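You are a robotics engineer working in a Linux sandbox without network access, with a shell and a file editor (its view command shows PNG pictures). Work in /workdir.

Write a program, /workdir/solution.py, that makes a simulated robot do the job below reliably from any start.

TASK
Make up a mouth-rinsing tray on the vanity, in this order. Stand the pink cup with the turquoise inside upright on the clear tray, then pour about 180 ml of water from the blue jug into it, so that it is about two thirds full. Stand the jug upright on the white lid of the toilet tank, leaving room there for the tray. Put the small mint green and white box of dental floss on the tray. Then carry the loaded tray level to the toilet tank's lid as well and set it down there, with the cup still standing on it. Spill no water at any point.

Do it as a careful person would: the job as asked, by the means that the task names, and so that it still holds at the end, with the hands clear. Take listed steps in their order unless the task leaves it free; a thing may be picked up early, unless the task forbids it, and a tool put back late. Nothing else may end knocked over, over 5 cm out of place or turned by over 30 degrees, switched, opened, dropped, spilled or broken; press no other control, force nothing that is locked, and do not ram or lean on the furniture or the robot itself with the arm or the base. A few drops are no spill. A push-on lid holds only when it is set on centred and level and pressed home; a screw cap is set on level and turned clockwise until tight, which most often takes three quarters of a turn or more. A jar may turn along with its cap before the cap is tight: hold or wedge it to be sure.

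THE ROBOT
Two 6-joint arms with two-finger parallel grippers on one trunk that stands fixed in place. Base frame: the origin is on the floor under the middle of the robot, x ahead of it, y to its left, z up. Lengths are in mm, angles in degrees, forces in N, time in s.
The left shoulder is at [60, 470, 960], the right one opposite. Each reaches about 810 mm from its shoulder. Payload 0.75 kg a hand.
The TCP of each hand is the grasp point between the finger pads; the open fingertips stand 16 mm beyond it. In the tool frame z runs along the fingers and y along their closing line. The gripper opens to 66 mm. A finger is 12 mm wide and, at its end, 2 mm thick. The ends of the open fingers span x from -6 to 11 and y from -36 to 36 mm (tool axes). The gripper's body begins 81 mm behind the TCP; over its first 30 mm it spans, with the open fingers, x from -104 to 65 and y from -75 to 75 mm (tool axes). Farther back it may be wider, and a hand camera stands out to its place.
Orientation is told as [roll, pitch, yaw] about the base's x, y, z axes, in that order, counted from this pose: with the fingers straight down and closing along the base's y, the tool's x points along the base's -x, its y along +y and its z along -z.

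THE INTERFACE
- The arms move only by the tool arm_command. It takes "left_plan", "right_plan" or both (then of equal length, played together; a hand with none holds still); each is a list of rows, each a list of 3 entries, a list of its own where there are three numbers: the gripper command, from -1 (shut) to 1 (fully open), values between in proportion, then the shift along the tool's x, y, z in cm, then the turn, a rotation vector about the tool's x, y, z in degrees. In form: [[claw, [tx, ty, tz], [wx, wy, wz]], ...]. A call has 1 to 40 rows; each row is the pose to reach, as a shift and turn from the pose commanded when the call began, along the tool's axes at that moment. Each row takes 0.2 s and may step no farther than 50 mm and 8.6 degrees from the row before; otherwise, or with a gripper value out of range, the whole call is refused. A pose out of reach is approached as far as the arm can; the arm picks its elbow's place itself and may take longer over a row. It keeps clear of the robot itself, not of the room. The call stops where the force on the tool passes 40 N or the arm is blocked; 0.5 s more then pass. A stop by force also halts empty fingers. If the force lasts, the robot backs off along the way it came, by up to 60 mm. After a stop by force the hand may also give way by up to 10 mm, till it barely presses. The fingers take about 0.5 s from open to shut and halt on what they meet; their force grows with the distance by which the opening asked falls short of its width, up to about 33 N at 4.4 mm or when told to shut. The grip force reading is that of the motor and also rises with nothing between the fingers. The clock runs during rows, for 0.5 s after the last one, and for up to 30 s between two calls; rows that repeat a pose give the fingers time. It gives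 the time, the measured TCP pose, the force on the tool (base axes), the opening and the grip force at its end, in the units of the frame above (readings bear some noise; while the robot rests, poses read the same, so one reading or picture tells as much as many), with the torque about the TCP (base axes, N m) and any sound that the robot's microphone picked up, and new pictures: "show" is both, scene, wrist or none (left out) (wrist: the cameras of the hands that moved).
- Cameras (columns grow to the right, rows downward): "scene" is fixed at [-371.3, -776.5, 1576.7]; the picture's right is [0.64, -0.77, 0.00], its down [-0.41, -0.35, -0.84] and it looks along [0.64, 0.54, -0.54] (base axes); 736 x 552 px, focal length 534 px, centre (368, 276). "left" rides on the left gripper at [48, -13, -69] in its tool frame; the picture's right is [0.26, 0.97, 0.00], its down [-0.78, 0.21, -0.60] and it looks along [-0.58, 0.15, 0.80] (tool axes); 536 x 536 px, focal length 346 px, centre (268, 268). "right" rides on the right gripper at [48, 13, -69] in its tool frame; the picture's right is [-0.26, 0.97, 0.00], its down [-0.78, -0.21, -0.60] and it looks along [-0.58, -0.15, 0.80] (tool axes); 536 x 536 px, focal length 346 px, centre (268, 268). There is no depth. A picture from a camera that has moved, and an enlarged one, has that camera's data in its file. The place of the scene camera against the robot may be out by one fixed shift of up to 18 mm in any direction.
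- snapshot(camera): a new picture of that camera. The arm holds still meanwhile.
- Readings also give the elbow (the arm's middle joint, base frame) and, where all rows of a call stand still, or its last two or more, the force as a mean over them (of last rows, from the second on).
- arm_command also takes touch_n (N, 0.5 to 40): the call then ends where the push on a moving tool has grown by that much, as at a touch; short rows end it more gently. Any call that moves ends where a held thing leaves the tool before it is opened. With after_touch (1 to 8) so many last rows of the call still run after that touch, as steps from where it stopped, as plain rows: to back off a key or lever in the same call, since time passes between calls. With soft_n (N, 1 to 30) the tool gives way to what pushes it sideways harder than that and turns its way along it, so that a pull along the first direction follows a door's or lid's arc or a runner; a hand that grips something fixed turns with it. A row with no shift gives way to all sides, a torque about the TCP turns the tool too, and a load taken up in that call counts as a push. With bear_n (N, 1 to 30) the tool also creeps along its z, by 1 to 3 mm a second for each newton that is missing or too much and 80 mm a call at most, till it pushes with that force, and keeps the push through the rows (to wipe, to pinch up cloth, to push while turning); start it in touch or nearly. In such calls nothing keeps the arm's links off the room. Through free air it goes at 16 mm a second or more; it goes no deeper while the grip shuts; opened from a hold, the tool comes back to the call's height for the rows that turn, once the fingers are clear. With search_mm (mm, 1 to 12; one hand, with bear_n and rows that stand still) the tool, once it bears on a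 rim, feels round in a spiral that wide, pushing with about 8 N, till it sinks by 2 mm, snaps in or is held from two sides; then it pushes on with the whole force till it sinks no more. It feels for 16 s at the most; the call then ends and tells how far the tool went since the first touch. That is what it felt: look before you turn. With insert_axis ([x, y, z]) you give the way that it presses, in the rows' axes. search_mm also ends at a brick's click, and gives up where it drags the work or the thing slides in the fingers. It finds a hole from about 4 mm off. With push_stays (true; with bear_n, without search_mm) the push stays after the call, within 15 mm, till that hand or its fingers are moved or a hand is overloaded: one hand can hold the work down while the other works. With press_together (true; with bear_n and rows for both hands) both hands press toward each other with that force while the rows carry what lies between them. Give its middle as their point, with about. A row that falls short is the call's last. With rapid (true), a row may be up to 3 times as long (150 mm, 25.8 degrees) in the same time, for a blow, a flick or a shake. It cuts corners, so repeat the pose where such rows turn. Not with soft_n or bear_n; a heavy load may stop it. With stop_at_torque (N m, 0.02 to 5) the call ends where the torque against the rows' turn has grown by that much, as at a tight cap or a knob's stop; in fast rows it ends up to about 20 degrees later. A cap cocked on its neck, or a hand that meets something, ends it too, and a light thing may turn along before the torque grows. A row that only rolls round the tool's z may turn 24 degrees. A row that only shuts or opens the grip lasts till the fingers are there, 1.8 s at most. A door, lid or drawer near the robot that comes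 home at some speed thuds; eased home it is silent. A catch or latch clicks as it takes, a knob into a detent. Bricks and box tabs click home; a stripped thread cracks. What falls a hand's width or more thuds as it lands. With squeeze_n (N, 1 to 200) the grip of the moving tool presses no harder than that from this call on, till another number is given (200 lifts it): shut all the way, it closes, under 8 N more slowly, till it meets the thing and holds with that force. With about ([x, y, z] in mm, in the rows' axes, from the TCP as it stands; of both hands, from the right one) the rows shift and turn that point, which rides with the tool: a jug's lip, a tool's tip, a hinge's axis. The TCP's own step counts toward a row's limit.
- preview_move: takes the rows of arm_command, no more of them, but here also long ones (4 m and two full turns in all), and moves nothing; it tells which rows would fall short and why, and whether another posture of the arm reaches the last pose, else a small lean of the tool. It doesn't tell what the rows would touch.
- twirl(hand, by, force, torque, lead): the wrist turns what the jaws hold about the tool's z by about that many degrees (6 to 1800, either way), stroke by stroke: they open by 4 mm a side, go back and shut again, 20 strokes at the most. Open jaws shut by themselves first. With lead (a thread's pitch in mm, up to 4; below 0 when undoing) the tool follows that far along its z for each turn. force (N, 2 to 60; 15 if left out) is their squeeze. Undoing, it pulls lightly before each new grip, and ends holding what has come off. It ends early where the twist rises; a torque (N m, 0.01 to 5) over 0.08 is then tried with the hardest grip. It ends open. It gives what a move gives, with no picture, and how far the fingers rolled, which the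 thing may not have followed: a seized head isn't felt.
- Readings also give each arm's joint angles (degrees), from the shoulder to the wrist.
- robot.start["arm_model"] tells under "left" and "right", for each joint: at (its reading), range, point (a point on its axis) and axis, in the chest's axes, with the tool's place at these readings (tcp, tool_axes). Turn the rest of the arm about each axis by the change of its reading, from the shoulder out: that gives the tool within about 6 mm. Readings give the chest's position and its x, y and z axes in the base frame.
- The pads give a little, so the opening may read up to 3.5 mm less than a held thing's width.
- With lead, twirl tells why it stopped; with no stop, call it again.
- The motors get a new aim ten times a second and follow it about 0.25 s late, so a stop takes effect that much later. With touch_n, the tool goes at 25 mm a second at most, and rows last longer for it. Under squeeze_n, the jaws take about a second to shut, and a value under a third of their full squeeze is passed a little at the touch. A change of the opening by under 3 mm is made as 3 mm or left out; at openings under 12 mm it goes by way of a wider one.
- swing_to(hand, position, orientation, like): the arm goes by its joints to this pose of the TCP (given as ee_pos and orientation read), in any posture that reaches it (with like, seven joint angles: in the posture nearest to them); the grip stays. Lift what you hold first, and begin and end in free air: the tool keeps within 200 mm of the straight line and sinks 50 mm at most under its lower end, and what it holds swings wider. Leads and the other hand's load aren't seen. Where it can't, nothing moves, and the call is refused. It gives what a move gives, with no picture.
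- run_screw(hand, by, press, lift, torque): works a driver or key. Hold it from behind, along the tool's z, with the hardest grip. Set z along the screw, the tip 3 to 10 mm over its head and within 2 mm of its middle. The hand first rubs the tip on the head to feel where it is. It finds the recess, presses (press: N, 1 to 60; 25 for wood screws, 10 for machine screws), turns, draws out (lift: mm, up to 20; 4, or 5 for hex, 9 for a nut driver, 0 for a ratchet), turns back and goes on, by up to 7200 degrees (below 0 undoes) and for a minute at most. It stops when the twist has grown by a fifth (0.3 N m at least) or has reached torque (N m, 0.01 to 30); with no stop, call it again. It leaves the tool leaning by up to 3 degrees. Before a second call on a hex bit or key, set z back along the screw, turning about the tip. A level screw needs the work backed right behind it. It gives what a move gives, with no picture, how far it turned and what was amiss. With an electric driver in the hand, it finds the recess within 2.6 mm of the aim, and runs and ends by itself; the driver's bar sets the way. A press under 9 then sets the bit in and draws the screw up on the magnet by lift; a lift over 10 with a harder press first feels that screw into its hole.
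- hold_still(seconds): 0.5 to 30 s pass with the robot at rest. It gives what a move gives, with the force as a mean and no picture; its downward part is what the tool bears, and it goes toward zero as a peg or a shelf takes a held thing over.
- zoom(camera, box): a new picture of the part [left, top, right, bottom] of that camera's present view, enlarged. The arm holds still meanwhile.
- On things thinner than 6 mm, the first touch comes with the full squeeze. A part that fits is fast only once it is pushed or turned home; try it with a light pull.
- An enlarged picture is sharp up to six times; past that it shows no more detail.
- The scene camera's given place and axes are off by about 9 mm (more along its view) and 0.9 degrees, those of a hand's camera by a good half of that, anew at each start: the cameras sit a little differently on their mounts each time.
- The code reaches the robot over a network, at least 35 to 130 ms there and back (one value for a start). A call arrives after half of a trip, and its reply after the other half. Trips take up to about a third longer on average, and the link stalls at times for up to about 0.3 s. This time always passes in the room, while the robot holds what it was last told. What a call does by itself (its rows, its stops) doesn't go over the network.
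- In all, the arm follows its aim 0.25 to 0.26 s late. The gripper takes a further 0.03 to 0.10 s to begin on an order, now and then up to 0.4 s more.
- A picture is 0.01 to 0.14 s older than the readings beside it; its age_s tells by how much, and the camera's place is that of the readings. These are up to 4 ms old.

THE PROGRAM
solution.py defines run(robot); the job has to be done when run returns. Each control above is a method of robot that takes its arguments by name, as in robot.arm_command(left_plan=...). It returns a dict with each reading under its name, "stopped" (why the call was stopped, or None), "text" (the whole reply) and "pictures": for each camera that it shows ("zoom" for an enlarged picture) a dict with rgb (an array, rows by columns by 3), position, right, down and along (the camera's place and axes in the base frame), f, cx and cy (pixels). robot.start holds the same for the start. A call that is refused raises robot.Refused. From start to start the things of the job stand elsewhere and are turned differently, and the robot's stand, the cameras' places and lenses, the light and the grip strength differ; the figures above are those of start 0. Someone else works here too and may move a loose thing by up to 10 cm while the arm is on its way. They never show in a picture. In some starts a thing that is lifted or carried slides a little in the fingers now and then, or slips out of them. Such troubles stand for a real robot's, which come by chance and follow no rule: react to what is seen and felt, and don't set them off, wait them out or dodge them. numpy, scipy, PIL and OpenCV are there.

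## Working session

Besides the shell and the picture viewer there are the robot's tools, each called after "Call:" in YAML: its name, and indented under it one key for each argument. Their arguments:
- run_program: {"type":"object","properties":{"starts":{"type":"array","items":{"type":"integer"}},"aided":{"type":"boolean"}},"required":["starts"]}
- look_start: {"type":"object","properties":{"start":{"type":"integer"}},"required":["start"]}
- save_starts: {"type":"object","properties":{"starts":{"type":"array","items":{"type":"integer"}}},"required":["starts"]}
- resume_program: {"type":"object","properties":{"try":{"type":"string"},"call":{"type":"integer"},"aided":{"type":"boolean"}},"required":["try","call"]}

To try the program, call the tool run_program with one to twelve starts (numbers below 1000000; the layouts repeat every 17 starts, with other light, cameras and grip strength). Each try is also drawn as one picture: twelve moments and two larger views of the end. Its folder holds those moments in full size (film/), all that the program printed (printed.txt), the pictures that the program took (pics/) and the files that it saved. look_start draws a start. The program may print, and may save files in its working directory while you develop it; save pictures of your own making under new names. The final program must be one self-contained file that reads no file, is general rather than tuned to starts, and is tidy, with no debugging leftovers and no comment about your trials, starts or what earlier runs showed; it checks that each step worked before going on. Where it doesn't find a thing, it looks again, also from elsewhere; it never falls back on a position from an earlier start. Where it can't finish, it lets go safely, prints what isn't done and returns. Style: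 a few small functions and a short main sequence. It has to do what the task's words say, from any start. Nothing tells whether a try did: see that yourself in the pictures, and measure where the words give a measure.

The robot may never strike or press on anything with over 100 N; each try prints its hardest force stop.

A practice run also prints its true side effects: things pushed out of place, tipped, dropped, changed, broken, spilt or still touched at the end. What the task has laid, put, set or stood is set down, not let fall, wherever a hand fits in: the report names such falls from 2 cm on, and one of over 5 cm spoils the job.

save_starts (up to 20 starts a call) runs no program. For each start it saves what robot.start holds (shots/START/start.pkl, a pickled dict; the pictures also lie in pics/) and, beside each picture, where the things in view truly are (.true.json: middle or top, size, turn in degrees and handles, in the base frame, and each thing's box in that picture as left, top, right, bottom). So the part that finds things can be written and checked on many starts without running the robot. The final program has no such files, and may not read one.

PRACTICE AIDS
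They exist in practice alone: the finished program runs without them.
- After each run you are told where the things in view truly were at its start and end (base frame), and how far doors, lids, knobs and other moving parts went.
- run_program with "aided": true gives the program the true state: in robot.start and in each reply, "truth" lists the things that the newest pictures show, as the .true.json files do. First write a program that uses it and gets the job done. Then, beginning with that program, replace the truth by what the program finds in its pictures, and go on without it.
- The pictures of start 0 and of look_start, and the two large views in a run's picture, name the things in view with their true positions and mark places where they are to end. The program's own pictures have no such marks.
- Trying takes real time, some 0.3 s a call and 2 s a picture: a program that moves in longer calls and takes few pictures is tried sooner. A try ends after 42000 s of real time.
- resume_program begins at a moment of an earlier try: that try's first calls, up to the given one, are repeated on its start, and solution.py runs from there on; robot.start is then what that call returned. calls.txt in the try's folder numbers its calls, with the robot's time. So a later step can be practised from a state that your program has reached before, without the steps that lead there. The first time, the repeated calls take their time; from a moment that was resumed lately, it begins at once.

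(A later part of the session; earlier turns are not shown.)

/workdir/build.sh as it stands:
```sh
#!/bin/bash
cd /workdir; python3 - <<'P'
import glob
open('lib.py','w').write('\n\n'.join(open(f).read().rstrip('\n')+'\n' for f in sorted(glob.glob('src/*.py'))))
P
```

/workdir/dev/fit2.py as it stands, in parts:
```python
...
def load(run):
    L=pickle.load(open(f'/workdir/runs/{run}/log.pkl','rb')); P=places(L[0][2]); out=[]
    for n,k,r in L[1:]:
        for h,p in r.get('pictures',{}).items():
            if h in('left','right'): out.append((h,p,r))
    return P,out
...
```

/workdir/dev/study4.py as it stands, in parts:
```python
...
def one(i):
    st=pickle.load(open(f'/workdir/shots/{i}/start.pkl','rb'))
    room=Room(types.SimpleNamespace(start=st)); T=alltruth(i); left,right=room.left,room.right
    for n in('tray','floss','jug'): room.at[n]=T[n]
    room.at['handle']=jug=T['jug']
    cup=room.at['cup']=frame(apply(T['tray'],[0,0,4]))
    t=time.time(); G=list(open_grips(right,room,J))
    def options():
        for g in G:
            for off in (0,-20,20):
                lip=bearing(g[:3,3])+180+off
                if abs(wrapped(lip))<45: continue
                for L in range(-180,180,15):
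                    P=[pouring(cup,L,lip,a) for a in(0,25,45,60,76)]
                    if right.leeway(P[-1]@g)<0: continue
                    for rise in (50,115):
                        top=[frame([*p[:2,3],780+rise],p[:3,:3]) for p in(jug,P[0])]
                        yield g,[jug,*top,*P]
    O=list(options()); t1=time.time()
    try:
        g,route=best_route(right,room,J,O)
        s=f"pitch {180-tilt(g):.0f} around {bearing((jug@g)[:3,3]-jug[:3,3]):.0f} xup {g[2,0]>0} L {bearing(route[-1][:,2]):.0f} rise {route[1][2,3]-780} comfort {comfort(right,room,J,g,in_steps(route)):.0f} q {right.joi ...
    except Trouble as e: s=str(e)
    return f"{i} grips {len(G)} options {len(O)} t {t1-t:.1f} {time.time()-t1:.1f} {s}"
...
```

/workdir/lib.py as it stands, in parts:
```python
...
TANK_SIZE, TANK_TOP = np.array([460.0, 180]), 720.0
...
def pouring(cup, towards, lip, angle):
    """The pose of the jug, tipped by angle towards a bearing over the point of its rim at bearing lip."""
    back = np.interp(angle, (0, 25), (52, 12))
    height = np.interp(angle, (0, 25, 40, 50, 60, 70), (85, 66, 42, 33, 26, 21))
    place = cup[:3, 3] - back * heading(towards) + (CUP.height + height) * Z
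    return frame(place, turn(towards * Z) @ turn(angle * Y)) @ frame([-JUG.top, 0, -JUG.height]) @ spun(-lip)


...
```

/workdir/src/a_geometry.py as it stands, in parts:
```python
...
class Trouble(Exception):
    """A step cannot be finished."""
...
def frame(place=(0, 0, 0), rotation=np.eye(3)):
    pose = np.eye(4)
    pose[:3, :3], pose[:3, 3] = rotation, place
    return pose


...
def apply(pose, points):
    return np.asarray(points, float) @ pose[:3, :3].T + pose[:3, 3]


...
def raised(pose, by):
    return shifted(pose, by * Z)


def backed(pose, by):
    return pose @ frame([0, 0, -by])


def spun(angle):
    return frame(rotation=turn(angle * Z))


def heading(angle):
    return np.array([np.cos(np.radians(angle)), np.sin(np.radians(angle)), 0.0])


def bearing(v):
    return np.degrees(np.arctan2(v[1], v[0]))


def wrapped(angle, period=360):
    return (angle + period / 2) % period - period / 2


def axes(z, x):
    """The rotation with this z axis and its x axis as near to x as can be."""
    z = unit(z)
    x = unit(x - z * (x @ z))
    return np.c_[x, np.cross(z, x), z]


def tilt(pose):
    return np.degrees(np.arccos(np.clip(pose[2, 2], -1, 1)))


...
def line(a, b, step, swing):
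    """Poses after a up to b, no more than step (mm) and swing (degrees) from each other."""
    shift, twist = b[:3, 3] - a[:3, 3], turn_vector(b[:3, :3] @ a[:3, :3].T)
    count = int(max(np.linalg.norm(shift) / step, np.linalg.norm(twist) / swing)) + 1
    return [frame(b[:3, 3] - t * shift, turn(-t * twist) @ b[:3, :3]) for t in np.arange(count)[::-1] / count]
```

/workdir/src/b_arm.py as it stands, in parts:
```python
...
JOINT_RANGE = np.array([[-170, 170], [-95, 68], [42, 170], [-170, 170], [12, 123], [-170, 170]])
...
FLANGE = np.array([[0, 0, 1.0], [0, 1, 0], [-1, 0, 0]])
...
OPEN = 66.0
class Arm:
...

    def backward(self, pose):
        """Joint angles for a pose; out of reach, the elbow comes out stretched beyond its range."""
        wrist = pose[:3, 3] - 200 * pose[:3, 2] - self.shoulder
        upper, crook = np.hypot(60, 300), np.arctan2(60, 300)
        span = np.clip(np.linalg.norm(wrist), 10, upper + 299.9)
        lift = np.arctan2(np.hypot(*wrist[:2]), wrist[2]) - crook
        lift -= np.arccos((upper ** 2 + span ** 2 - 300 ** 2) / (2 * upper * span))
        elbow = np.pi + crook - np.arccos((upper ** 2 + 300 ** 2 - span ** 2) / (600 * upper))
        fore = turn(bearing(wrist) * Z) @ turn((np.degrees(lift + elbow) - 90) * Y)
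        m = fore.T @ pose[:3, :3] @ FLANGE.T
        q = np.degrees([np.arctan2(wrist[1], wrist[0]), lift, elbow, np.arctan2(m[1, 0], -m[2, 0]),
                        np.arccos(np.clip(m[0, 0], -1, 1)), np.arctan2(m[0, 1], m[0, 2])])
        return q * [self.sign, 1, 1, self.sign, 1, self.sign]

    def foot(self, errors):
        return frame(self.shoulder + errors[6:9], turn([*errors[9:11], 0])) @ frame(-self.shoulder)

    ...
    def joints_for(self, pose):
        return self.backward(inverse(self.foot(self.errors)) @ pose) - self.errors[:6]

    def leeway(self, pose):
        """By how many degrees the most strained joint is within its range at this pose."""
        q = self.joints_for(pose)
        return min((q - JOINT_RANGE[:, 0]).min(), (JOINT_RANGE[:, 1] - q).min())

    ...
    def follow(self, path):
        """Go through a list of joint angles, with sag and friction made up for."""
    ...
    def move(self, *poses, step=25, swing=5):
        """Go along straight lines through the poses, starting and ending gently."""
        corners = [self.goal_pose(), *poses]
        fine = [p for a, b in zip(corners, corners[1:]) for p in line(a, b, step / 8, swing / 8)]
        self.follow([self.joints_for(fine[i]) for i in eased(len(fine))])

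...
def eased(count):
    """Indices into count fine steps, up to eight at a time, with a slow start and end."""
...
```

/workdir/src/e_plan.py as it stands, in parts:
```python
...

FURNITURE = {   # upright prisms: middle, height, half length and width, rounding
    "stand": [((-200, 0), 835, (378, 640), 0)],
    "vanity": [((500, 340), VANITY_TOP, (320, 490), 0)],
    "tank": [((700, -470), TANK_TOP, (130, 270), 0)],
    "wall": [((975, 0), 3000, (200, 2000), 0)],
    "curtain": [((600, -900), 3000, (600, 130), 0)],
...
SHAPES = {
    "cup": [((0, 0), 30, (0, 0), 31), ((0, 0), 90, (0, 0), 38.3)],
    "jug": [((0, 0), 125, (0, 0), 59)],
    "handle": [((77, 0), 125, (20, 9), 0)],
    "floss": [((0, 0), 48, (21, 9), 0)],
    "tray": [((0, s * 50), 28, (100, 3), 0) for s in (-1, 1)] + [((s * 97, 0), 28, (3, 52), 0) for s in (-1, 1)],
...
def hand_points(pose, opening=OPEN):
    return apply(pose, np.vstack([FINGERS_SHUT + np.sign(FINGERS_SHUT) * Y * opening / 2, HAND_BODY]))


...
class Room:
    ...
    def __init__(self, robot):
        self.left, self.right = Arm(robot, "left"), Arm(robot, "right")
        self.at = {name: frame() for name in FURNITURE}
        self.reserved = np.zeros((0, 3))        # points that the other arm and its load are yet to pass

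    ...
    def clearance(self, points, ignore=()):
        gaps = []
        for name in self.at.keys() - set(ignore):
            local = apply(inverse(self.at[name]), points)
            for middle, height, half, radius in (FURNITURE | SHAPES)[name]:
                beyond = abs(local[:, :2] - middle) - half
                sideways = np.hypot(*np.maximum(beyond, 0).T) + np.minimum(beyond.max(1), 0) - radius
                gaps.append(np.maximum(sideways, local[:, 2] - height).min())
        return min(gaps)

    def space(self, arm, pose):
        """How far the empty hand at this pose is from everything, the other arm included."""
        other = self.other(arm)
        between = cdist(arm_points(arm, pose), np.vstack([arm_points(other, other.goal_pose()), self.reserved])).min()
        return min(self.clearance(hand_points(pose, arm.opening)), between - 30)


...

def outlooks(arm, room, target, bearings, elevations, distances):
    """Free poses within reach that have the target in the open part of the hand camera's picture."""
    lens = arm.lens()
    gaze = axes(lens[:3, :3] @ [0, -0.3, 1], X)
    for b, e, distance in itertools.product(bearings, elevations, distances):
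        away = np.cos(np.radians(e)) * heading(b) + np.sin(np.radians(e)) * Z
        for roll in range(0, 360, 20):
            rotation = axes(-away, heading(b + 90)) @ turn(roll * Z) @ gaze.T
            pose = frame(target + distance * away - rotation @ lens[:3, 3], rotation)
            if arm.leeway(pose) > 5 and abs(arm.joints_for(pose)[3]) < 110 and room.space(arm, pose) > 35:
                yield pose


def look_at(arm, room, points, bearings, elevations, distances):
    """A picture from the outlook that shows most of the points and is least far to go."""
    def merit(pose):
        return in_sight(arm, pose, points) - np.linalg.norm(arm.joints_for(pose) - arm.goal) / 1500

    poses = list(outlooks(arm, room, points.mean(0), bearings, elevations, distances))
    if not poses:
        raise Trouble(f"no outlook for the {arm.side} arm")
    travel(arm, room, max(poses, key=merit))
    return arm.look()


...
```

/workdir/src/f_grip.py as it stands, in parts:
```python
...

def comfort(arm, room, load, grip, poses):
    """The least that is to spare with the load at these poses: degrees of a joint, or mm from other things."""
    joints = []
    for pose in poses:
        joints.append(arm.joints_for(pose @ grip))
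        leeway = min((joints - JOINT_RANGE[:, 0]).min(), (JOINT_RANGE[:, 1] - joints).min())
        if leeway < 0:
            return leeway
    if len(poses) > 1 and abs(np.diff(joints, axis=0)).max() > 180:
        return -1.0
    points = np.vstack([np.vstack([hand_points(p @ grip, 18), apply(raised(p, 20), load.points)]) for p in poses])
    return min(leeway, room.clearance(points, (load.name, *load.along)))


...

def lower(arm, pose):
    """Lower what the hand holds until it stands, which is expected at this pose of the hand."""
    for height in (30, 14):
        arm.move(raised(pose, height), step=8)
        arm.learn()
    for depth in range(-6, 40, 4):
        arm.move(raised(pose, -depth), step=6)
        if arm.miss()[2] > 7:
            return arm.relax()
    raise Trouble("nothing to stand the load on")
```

```bash
cd /workdir; python3 - <<'P'
s=open('src/b_arm.py').read()
a=s.index('    def backward(self, pose):'); b=s.index('    def foot(self')
s=s[:a]+'''    def backward(self, pose):
        """Joint angles for a pose or an array of poses; out of reach, the elbow comes out beyond its range."""
        x, y, z = np.moveaxis(pose[..., :3, 3] - 200 * pose[..., :3, 2] - self.shoulder, -1, 0)
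        upper, crook = np.hypot(60, 300), np.arctan2(60, 300)
        span = np.clip(np.sqrt(x * x + y * y + z * z), 10, upper + 299.9)
        swing, lift = np.arctan2(y, x), np.arctan2(np.hypot(x, y), z) - crook
        lift = lift - np.arccos((upper ** 2 + span ** 2 - 300 ** 2) / (2 * upper * span))
        elbow = np.pi + crook - np.arccos((upper ** 2 + 300 ** 2 - span ** 2) / (600 * upper))
        fore = Rotation.from_euler("ZY", np.stack([swing, lift + elbow - np.pi / 2], -1)).as_matrix()
        m = np.swapaxes(fore, -1, -2) @ pose[..., :3, :3] @ FLANGE.T
        q = np.stack([swing, lift, elbow, np.arctan2(m[..., 1, 0], -m[..., 2, 0]),
                      np.arccos(np.clip(m[..., 0, 0], -1, 1)), np.arctan2(m[..., 0, 1], m[..., 0, 2])], -1)
        return np.degrees(q) * [self.sign, 1, 1, self.sign, 1, self.sign]

'''+s[b:]
s=s.replace('''        q = self.joints_for(pose)
        return min((q - JOINT_RANGE[:, 0]).min(), (JOINT_RANGE[:, 1] - q).min())''','''        q = self.joints_for(pose)
        return np.minimum(q - JOINT_RANGE[:, 0], JOINT_RANGE[:, 1] - q).min(-1)''')
s=s.replace('''        self.follow([self.joints_for(fine[i]) for i in eased(len(fine))])''','''        self.follow(self.joints_for(np.array(fine)[eased(len(fine))]))''')
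open('src/b_arm.py','w').write(s)

s=open('src/e_plan.py').read()
a=s.index('FURNITURE = {'); b=s.index('    "cup": [((0, 0), 30')
s=s[:a]+'''SHAPES = {      # upright prisms in each thing's own frame: middle, height, half length and width, rounding
    "stand": [((-200, 0), 835, (378, 640), 0)],
    "tank": [((0, 0), 0, (111, 260), 0)],
    "room": [((-170, 820), 60, (300, 480), 0),          # seen from the tank's lid: the vanity,
             ((150, 820), 180, (203, 480), 0),          # the basket and the taps,
             ((165, 820), 310, (203, 480), 0),          # the bottles,
             ((-140, 1200), 310, (310, 110), 0),        # the caddy,
             ((320, 0), 3000, (200, 2000), 0),          # the wall,
             ((0, -500), 3000, (700, 215), 0)],         # and the shower curtain
'''+s[b:]
s=s.replace('''{name: frame() for name in FURNITURE}''','''{"stand": frame(), "room": frame([670, -490, TANK_TOP + 10])}''')
s=s.replace('(FURNITURE | SHAPES)[name]','SHAPES[name]')
a=s.index('def outlooks('); b=s.index('def look_at(')
s=s[:a]+'''def outlooks(arm, room, target, bearings, elevations, distances):
    """Free poses within reach that have the target in the open part of the hand camera's picture."""
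    lens = arm.lens()
    gaze = axes(lens[:3, :3] @ [0, -0.3, 1], X)
    rolls = np.array([spun(roll) @ frame(rotation=gaze.T) @ frame(-lens[:3, 3]) for roll in range(0, 360, 20)])
    for b, e, distance in itertools.product(bearings, elevations, distances):
        away = np.cos(np.radians(e)) * heading(b) + np.sin(np.radians(e)) * Z
        poses = frame(target + distance * away, axes(-away, heading(b + 90))) @ rolls
        for pose in poses[(arm.leeway(poses) > 5) & (abs(arm.joints_for(poses)[:, 3]) < 110)]:
            if room.space(arm, pose) > 35:
                yield pose


'''+s[b:]
open('src/e_plan.py','w').write(s)

s=open('src/f_grip.py').read()
a=s.index('def comfort('); b=s.index('def lower(')
s=s[:a]+'''def comfort(arm, room, load, grip, route):
    """The least that is to spare with the load along a route: degrees of a joint, or mm from other things."""
    hands = route @ grip
    if abs(np.diff(arm.joints_for(hands), axis=0)).max() > 180:
        return -1.0
    points = [hand_points(p, 18) for p in hands] + [apply(raised(p, 20), load.points) for p in route]
    return min(arm.leeway(hands).min(), room.clearance(np.vstack(points), (load.name, *load.along)))


def in_steps(poses):
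    return np.array([poses[0]] + [p for a, b in zip(poses, poses[1:]) for p in line(a, b, 25, 8)])


def best_route(arm, room, load, options):
    """Of pairs of a grip and a route of the load, the most comfortable one; an upright hand is preferred."""
    def merit(spare, grip):
        return min(spare, 16) + 0.3 * tilt(grip) if spare > 0 else -np.inf

    options = [(grip, np.array(route)) for grip, route in options]
    hands = np.array([route @ grip for grip, route in options]).reshape(-1, 4, 4)
    leeways = arm.leeway(hands).reshape(len(options), -1).min(1) if options else []
    best, best_merit = None, -np.inf
    for leeway, (grip, route) in sorted(zip(leeways, options), key=lambda o: -merit(o[0], o[1][0]) - o[0] / 50):
        if merit(leeway, grip) > best_merit + 1 and merit(comfort(arm, room, load, grip, route), grip) > best_merit + 1:
            if (value := merit(comfort(arm, room, load, grip, in_steps(route)), grip)) > best_merit:
                best, best_merit = (grip, route), value
    if best is None:
        raise Trouble(f"no way to carry the {load.name}")
    return best


def open_grips(arm, room, load):
    """The grips that the hand can get to where the load stands now."""
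    poses = room.at[load.name] @ np.array(load.grips)
    for k in np.flatnonzero(np.minimum(arm.leeway(poses), arm.leeway(backed(poses, 55))) > 0):
        points = [hand_points(backed(poses[k], by), opening) for by, opening in
                  ((0, load.opening), (25, load.opening), (55, OPEN))]
        if room.clearance(np.vstack(points), [load.name]) > 6:
            yield load.grips[k]


'''+s[b:]
open('src/f_grip.py','w').write(s)

s=open('dev/study4.py').read()
s=s.replace("    room.at['handle']=jug=T['jug']\n","    room.at['handle']=jug=T['jug']; room.at['tank']=room.at['room']=frame(T['tank'][:3,3])\n")
a=s.index("    def options():"); b=s.index("    O=list(options())")
s=s[:a]+'''    tips={L:np.array([pouring(cup,L,0,a) for a in(0,25,45,60,76)]) for L in range(-180,180,15)}
    def options():
        for g in G:
            for off in (0,-20,20):
                lip=bearing(g[:3,3])+180+off
                if abs(wrapped(lip))<45: continue
                back=spun(-lip)
                for L,P in tips.items():
                    P=P@back
                    for rise in (50,115):
                        yield g,[jug,raised(jug,rise),raised(P[0],780+rise-P[0][2,3]),*P]
'''+s[b:]
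s=s.replace('Pool(4)','Pool(2)')
open('dev/study4.py','w').write(s)
P
./build.sh; OMP_NUM_THREADS=1 python3 dev/study4.py
```

```text
0 grips 109 options 12432 t 0.3 0.6 pitch 35 around -52 xup False L 150 rise 50.0 comfort 17 q [42. 42. 65. -3. 38. 15.] [42. 39. 60. -3. 45. 14.] [ 74.  24. 102. -94.  65.  51.]
1 grips 123 options 13200 t 0.4 0.3 pitch 30 around -89 xup True L 120 rise 50.0 comfort 16 q [  47.   40.   66.  -24.   51. -121.] [  47.   38.   61.  -21.   58. -124.] [  78.   41.   76.  -76.  103. -123.]
2 grips 273 options 25344 t 0.5 0.8 pitch 25 around -74 xup True L 120 rise 50.0 comfort 16 q [  42.   39.   67.   -8.   49. -150.] [  42.   37.   62.   -7.   57. -152.] [  81.   36.   83.  -69.  107. -121.]
3 grips 123 options 13200 t 0.3 0.2 pitch 30 around -89 xup True L 135 rise 50.0 comfort 16 q [  47.   40.   66.  -24.   51. -121.] [  47.   38.   61.  -21.   58. -124.] [  81.   28.   99.  -81.   91. -115.]
4 grips 218 options 19824 t 0.4 0.3 pitch 35 around -67 xup False L 135 rise 50.0 comfort 17 q [ 46.  42.  65. -20.  42.  43.] [ 46.  40.  60. -17.  49.  39.] [ 79.  42.  79. -89.  91.  63.]
5 grips 123 options 13200 t 0.4 0.2 pitch 30 around -89 xup True L 120 rise 50.0 comfort 16 q [  47.   40.   66.  -24.   51. -121.] [  47.   38.   61.  -21.   58. -124.] [  78.   41.   76.  -76.  103. -123.]
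6 grips 123 options 13200 t 0.3 0.2 pitch 30 around -89 xup True L 120 rise 50.0 comfort 16 q [  47.   40.   66.  -24.   51. -121.] [  47.   38.   61.  -21.   58. -124.] [  78.   41.   76.  -76.  103. -123.]
7 grips 72 options 7104 t 0.2 0.1 pitch 40 around -65 xup True L 120 rise 50.0 comfort 16 q [  47.   45.   62.  -23.   37. -137.] [  47.   42.   58.  -20.   44. -141.] [  80.   48.   68.  -86.  101. -123.]
8 grips 269 options 22848 t 0.5 0.8 pitch 25 around -113 xup False L 135 rise 50.0 comfort 17 q [ 47.  39.  67. -25.  64.  85.] [ 47.  37.  61. -24.  71.  81.] [ 73.  36.  72. -66.  86.  12.]
9 grips 123 options 13200 t 0.4 0.2 pitch 30 around -89 xup True L 120 rise 50.0 comfort 16 q [  47.   40.   66.  -24.   51. -121.] [  47.   38.   61.  -21.   58. -124.] [  78.   41.   76.  -76.  103. -123.]
10 grips 250 options 21504 t 0.5 1.1 pitch 30 around -57 xup False L 135 rise 50.0 comfort 17 q [39. 39. 69. -2. 42. 14.] [39. 36. 65. -2. 49. 14.] [ 76.  30.  98. -86.  89.  70.]
11 grips 72 options 7104 t 0.2 0.1 pitch 40 around -65 xup True L 120 rise 50.0 comfort 16 q [  47.   45.   62.  -23.   37. -137.] [  47.   42.   58.  -20.   44. -141.] [  80.   48.   68.  -86.  101. -123.]
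12 grips 26 options 2640 t 0.1 0.0 pitch 55 around -53 xup False L 105 rise 50.0 comfort 13 q [ 45.  51.  58. -46.  25.  62.] [ 45.  47.  55. -37.  30.  52.] [ 79.  46.  71. -87. 101.  52.]
13 grips 71 options 7440 t 0.2 0.1 pitch 40 around -75 xup True L 105 rise 50.0 comfort 15 q [  42.   45.   62.  -27.   39. -130.] [  42.   42.   57.  -24.   46. -134.] [  72.   45.   64.  -74.  100. -142.]
14 grips 115 options 9936 t 0.2 0.2 pitch 45 around -59 xup True L 120 rise 50.0 comfort 16 q [  49.   46.   62.  -27.   31. -135.] [  49.   43.   58.  -23.   38. -141.] [  80.   47.   73.  -90.  100. -118.]
15 grips 5 options 528 t 0.0 0.0 no way to carry the jug
16 grips 72 options 7104 t 0.2 0.1 pitch 40 around -65 xup True L 120 rise 50.0 comfort 16 q [  47.   45.   62.  -23.   37. -137.] [  47.   42.   58.  -20.   44. -141.] [  80.   48.   68.  -86.  101. -123.]
```

```bash
cd /workdir && ls -la . src dev runs 2>/dev/null && cat build.sh && cat src/a_geometry.py src/b_arm.py
```

```text
.:
total 92
drwxr-xr-x  9 agent agent  4096 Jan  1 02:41 .
drwxr-xr-x 22 root  root   4096 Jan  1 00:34 ..
drwxr-xr-x  2 agent agent  4096 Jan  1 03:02 __pycache__
-rwxr-xr-x  1 agent agent   166 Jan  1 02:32 build.sh
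drwxr-xr-x  4 agent agent  4096 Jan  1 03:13 dev
-rw-r--r--  1 agent agent 38909 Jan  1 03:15 lib.py
drwxr-xr-x  2 agent agent  4096 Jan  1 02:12 pics
drwxr-xr-x 14 agent agent  4096 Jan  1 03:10 runs
drwxr-xr-x 19 agent agent  4096 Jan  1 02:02 shots
-rw-r--r--  1 agent agent  4313 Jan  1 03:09 solution.py
drwxr-xr-x  2 agent agent  4096 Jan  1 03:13 src
drwxr-xr-x  3 agent agent  4096 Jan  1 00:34 start0
-rw-r--r--  1 agent agent   868 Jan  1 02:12 summ.py

dev:
total 120
drwxr-xr-x 4 agent agent 4096 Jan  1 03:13 .
drwxr-xr-x 9 agent agent 4096 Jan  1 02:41 ..
drwxr-xr-x 2 agent agent 4096 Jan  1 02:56 __pycache__
-rw-r--r-- 1 agent agent 5014 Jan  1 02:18 base.py
-rw-r--r-- 1 agent agent 1541 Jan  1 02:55 drv.py
-rw-r--r-- 1 agent agent 1352 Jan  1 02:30 fingers.py
-rw-r--r-- 1 agent agent 1974 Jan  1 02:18 fit1.py
-rw-r--r-- 1 agent agent 2013 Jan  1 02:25 fit2.py
-rw-r--r-- 1 agent agent 2396 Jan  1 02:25 fit3.py
-rw-r--r-- 1 agent agent 1131 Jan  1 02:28 fric.py
-rw-r--r-- 1 agent agent 1028 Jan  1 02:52 fric2.py
-rw-r--r-- 1 agent agent 1293 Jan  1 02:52 fric3.py
-rw-r--r-- 1 agent agent 2947 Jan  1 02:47 layouts.pkl
-rw-r--r-- 1 agent agent  643 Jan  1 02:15 mont.py
-rw-r--r-- 1 agent agent  541 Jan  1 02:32 off.py
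-rw-r--r-- 1 agent agent  808 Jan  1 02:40 rec.py
-rw-r--r-- 1 agent agent 1100 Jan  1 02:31 rect.py
drwxr-xr-x 2 agent agent 4096 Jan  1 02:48 state
-rw-r--r-- 1 agent agent 1124 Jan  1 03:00 study1.py
-rw-r--r-- 1 agent agent 1101 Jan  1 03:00 study2.py
-rw-r--r-- 1 agent agent 1710 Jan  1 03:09 study3.py
-rw-r--r-- 1 agent agent 1951 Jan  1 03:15 study4.py
-rw-r--r-- 1 agent agent  740 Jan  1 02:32 t_cal.py
-rw-r--r-- 1 agent agent  620 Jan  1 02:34 t_corner.py
-rw-r--r-- 1 agent agent  603 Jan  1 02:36 t_find.py
-rw-r--r-- 1 agent agent 1292 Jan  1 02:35 t_prof.py
-rw-r--r-- 1 agent agent 1168 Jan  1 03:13 t_shift.py
-rw-r--r-- 1 agent agent 1272 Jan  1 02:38 t_tint.py
-rw-r--r-- 1 agent agent 3032 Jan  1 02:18 vis.py

runs:
total 56
drwxr-xr-x 14 agent agent 4096 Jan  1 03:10 .
drwxr-xr-x  9 agent agent 4096 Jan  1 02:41 ..
drwxr-xr-x  4 agent agent 4096 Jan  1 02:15 002_start1
drwxr-xr-x  4 agent agent 4096 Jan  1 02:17 003_start1
drwxr-xr-x  4 agent agent 4096 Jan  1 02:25 004_start1
drwxr-xr-x  4 agent agent 4096 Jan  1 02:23 004_start4
drwxr-xr-x  4 agent agent 4096 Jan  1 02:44 005_start15
drwxr-xr-x  4 agent agent 4096 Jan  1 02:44 005_start2
drwxr-xr-x  4 agent agent 4096 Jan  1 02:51 006_start15
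drwxr-xr-x  4 agent agent 4096 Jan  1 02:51 006_start2
drwxr-xr-x  4 agent agent 4096 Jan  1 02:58 007_start15
drwxr-xr-x  4 agent agent 4096 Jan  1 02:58 007_start2
drwxr-xr-x  4 agent agent 4096 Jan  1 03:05 008_start2
drwxr-xr-x  4 agent agent 4096 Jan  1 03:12 009_start2

src:
total 56
drwxr-xr-x 2 agent agent  4096 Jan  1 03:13 .
drwxr-xr-x 9 agent agent  4096 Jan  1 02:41 ..
-rw-r--r-- 1 agent agent  2542 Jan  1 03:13 a_geometry.py
-rw-r--r-- 1 agent agent  7730 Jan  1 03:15 b_arm.py
-rw-r--r-- 1 agent agent 11177 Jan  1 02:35 c_sight.py
-rw-r--r-- 1 agent agent  5086 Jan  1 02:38 d_find.py
-rw-r--r-- 1 agent agent  7775 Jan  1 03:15 e_plan.py
-rw-r--r-- 1 agent agent  3712 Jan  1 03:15 f_grip.py
-rw-r--r-- 1 agent agent   875 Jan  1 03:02 g_pour.py
#!/bin/bash
cd /workdir; python3 - <<'P'
import glob
open('lib.py','w').write('\n\n'.join(open(f).read().rstrip('\n')+'\n' for f in sorted(glob.glob('src/*.py'))))
P
"""Make up a mouth-rinsing tray: cup on the tray, water in the cup, jug and tray to the toilet tank.

Lengths are in mm, angles in degrees, poses are 4 x 4 matrices. The arms are first calibrated
from their own pictures; from then on every pose is a true pose in the room.
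"""
import itertools
from dataclasses import dataclass

import cv2
import numpy as np
from scipy.ndimage import gaussian_filter1d, map_coordinates
from scipy.optimize import brentq, least_squares
from scipy.spatial.distance import cdist
from scipy.spatial.transform import Rotation

X, Y, Z = np.eye(3)


class Trouble(Exception):
    """A step cannot be finished."""


# ---------------------------------------------------------------- geometry

def unit(v):
    return np.asarray(v, float) / np.linalg.norm(v)


def turn(vector):
    return cv2.Rodrigues(np.radians(np.asarray(vector, float)))[0]


def turn_vector(rotation):
    return np.degrees(Rotation.from_matrix(rotation).as_rotvec())


def frame(place=(0, 0, 0), rotation=np.eye(3)):
    pose = np.eye(4)
    pose[:3, :3], pose[:3, 3] = rotation, place
    return pose


def inverse(pose):
    return frame(-pose[:3, 3] @ pose[:3, :3], pose[:3, :3].T)


def apply(pose, points):
    return np.asarray(points, float) @ pose[:3, :3].T + pose[:3, 3]


def shifted(pose, by):
    return frame(by) @ pose


def raised(pose, by):
    return shifted(pose, by * Z)


def backed(pose, by):
    return pose @ frame([0, 0, -by])


def spun(angle):
    return frame(rotation=turn(angle * Z))


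def heading(angle):
    return np.array([np.cos(np.radians(angle)), np.sin(np.radians(angle)), 0.0])


def bearing(v):
    return np.degrees(np.arctan2(v[1], v[0]))


def wrapped(angle, period=360):
    return (angle + period / 2) % period - period / 2


def axes(z, x):
    """The rotation with this z axis and its x axis as near to x as can be."""
    z = unit(z)
    x = unit(x - z * (x @ z))
    return np.c_[x, np.cross(z, x), z]


def tilt(pose):
    return np.degrees(np.arccos(np.clip(pose[2, 2], -1, 1)))


def apart(a, b):
    """Horizontal distance between two poses."""
    return np.linalg.norm(a[:2, 3] - b[:2, 3])


def line(a, b, step, swing):
    """Poses after a up to b, no more than step (mm) and swing (degrees) from each other."""
    shift, twist = b[:3, 3] - a[:3, 3], turn_vector(b[:3, :3] @ a[:3, :3].T)
    count = int(max(np.linalg.norm(shift) / step, np.linalg.norm(twist) / swing)) + 1
    return [frame(b[:3, 3] - t * shift, turn(-t * twist) @ b[:3, :3]) for t in np.arange(count)[::-1] / count]
# ---------------------------------------------------------------- the arms

# The elbow is kept well bent: a straight arm reads its own friction as a great force, and stops.
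JOINT_RANGE = np.array([[-170, 170], [-95, 68], [42, 170], [-170, 170], [12, 123], [-170, 170]])
FRICTION = np.array([0.1, 0.15, 0.25, 0.05, 0.1, 0.0])  # how far each joint trails its command
FLANGE = np.array([[0, 0, 1.0], [0, 1, 0], [-1, 0, 0]])
DOWN = np.diag([-1.0, 1, -1])
# Expected size of an arm's errors: joint zeros, place and lean of its foot, place and turn of its camera.
ERROR_SIZE = np.array([1, 1, 1, 2.5, 2.5, 3, 6, 6, 8, 0.4, 0.4, 6, 6, 6, 0.5, 0.5, 0.5])
OPEN = 66.0


class Arm:
    """One arm: its kinematics with their calibrated errors, and its motions."""

    def __init__(self, robot, side):
        self.robot, self.side, self.reading = robot, side, robot.start
        self.sign = 1 if side == "right" else -1
        self.shoulder = np.array([60.0, -470 * self.sign, 960])
        along = unit([-0.5767, -0.1528 * self.sign, 0.8025])
        self.mount = frame([48, 13 * self.sign, -69], axes(along, np.array([-0.256 * self.sign, 0.9667, 0])))
        self.errors = np.zeros(len(ERROR_SIZE))
        self.aim = self.read_pose()         # the pose last commanded
        self.goal = self.joints()           # the joint angles last asked for
        self.way = np.zeros(6)              # which way each joint last went
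        self.sag, self.drag = np.zeros(6), 0.0      # what has been learnt of the joints' give, and the rising shoulder's
        self.opening = OPEN

    def forward(self, q):
        s = self.sign
        upper = turn(s * q[0] * Z) @ turn(q[1] * Y)
        fore = upper @ turn((q[2] - 90) * Y)
        hand = fore @ turn(s * q[3] * X) @ turn(q[4] * Y) @ turn(s * q[5] * X)
        return frame(self.shoulder + upper @ [60, 0, 300] + 300 * fore[:, 0] + 200 * hand[:, 0], hand @ FLANGE)

    def backward(self, pose):
        """Joint angles for a pose or an array of poses; out of reach, the elbow comes out beyond its range."""
        x, y, z = np.moveaxis(pose[..., :3, 3] - 200 * pose[..., :3, 2] - self.shoulder, -1, 0)
        upper, crook = np.hypot(60, 300), np.arctan2(60, 300)
        span = np.clip(np.sqrt(x * x + y * y + z * z), 10, upper + 299.9)
        swing, lift = np.arctan2(y, x), np.arctan2(np.hypot(x, y), z) - crook
        lift = lift - np.arccos((upper ** 2 + span ** 2 - 300 ** 2) / (2 * upper * span))
        elbow = np.pi + crook - np.arccos((upper ** 2 + 300 ** 2 - span ** 2) / (600 * upper))
        fore = Rotation.from_euler("ZY", np.stack([swing, lift + elbow - np.pi / 2], -1)).as_matrix()
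        m = np.swapaxes(fore, -1, -2) @ pose[..., :3, :3] @ FLANGE.T
        q = np.stack([swing, lift, elbow, np.arctan2(m[..., 1, 0], -m[..., 2, 0]),
                      np.arccos(np.clip(m[..., 0, 0], -1, 1)), np.arctan2(m[..., 0, 1], m[..., 0, 2])], -1)
        return np.degrees(q) * [self.sign, 1, 1, self.sign, 1, self.sign]

    def foot(self, errors):
        return frame(self.shoulder + errors[6:9], turn([*errors[9:11], 0])) @ frame(-self.shoulder)

    def lens(self, errors=None):
        """The camera in the tool's frame."""
        errors = self.errors if errors is None else errors
        return frame(self.mount[:3, 3] + errors[11:14], turn(errors[14:]) @ self.mount[:3, :3])

    def pose_at(self, q, errors=None):
        errors = self.errors if errors is None else errors
        return self.foot(errors) @ self.forward(q + errors[:6])

    def joints_for(self, pose):
        return self.backward(inverse(self.foot(self.errors)) @ pose) - self.errors[:6]

    def leeway(self, pose):
        """By how many degrees the most strained joint is within its range at this pose."""
        q = self.joints_for(pose)
        return np.minimum(q - JOINT_RANGE[:, 0], JOINT_RANGE[:, 1] - q).min(-1)

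    def read_pose(self):
        rotation = Rotation.from_euler("xyz", self.reading[self.side + "_orientation"], degrees=True)
        return frame(self.reading[self.side + "_ee_pos"], rotation.as_matrix() @ DOWN)

    def joints(self):
        return self.backward(self.read_pose())

    def pose(self):
        return self.pose_at(self.joints())

    def goal_pose(self):
        return self.pose_at(self.goal)

    def width(self):
        return self.reading[self.side + "_width"]

    def send(self, aims, **options):
        """Play commanded poses as rows, in as many calls as it takes."""
        for first in range(0, len(aims), 40):
            steps = [inverse(self.aim) @ aim for aim in aims[first:first + 40]]
            rows = [[2 * self.opening / OPEN - 1, (s[:3, 3] / 10).tolist(), turn_vector(s[:3, :3]).tolist()]
                    for s in steps]
            self.reading = self.robot.arm_command(**{self.side + "_plan": rows}, **options)
            self.aim = aims[first + len(rows) - 1]
            if self.reading["stopped"] or "out of reach" in self.reading["text"]:
                self.aim, self.goal = self.read_pose(), self.joints()
                raise Trouble(f"the {self.side} arm was stopped: {self.reading['stopped'] or 'out of reach'}")

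    def follow(self, path):
        """Go through a list of joint angles, with sag and friction made up for."""
        aims = [self.aim]
        for q in path:
            self.way = np.clip(self.way + 6 * (q - self.goal), -1, 1)
            self.goal = q
            lead = self.sag + FRICTION * self.way
            lead[1] -= (1 - self.way[1]) / 2 * (1.2 + 1.1 * np.sin(np.radians(q[1])) + self.drag)
            aims += line(aims[-1], self.forward(q + lead), 48, 8.4)
        self.send(aims[1:])

    def move(self, *poses, step=25, swing=5):
        """Go along straight lines through the poses, starting and ending gently."""
        corners = [self.goal_pose(), *poses]
        fine = [p for a, b in zip(corners, corners[1:]) for p in line(a, b, step / 8, swing / 8)]
        self.follow(self.joints_for(np.array(fine)[eased(len(fine))]))

    def miss(self):
        return self.pose()[:3, 3] - self.goal_pose()[:3, 3]

    def learn(self):
        """Take note of how far the joints, moving freely, have stayed off their goal."""
        miss = self.goal - self.joints()
        if self.way[1] < 0:
            self.drag, miss[1] = np.clip(self.drag - miss[1], -1.5, 3), 0
        self.sag = np.clip(self.sag + 0.9 * miss, -3, 3)

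    def settle(self, within=2.0):
        """Take out what the soft joints have left of the way to the goal."""
        for _ in range(5):
            miss = self.goal - self.joints()
            if np.linalg.norm(self.miss()) < within and abs(miss).max() < 0.6:
                break
            self.learn()
            self.way[:3] = np.where(abs(miss) > 0.12, np.sign(miss), self.way)[:3]
            self.follow([self.goal])

    def relax(self):
        """Stop pushing: the goal becomes the pose that the arm has got to."""
        self.goal, self.way = self.joints(), np.zeros(6)
        self.follow([self.goal])

    def grip(self, opening, squeeze=200):
        """Set the fingers and return the width that they came to."""
        self.opening = opening
        self.send([self.aim] * 5, squeeze_n=squeeze)
        return self.width()

    def look(self):
        picture = self.robot.snapshot(camera=self.side)["pictures"][self.side]
        return View(picture, self.pose() @ self.lens(), self.joints())


def eased(count):
    """Indices into count fine steps, up to eight at a time, with a slow start and end."""
    done, pace, indices = 0, 0, []
    while done < count:
        pace = int(min(pace + 2, 8, max(1, 1.5 * np.sqrt(count - done)), count - done))
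        done += pace
        indices.append(done - 1)
    return indices
```

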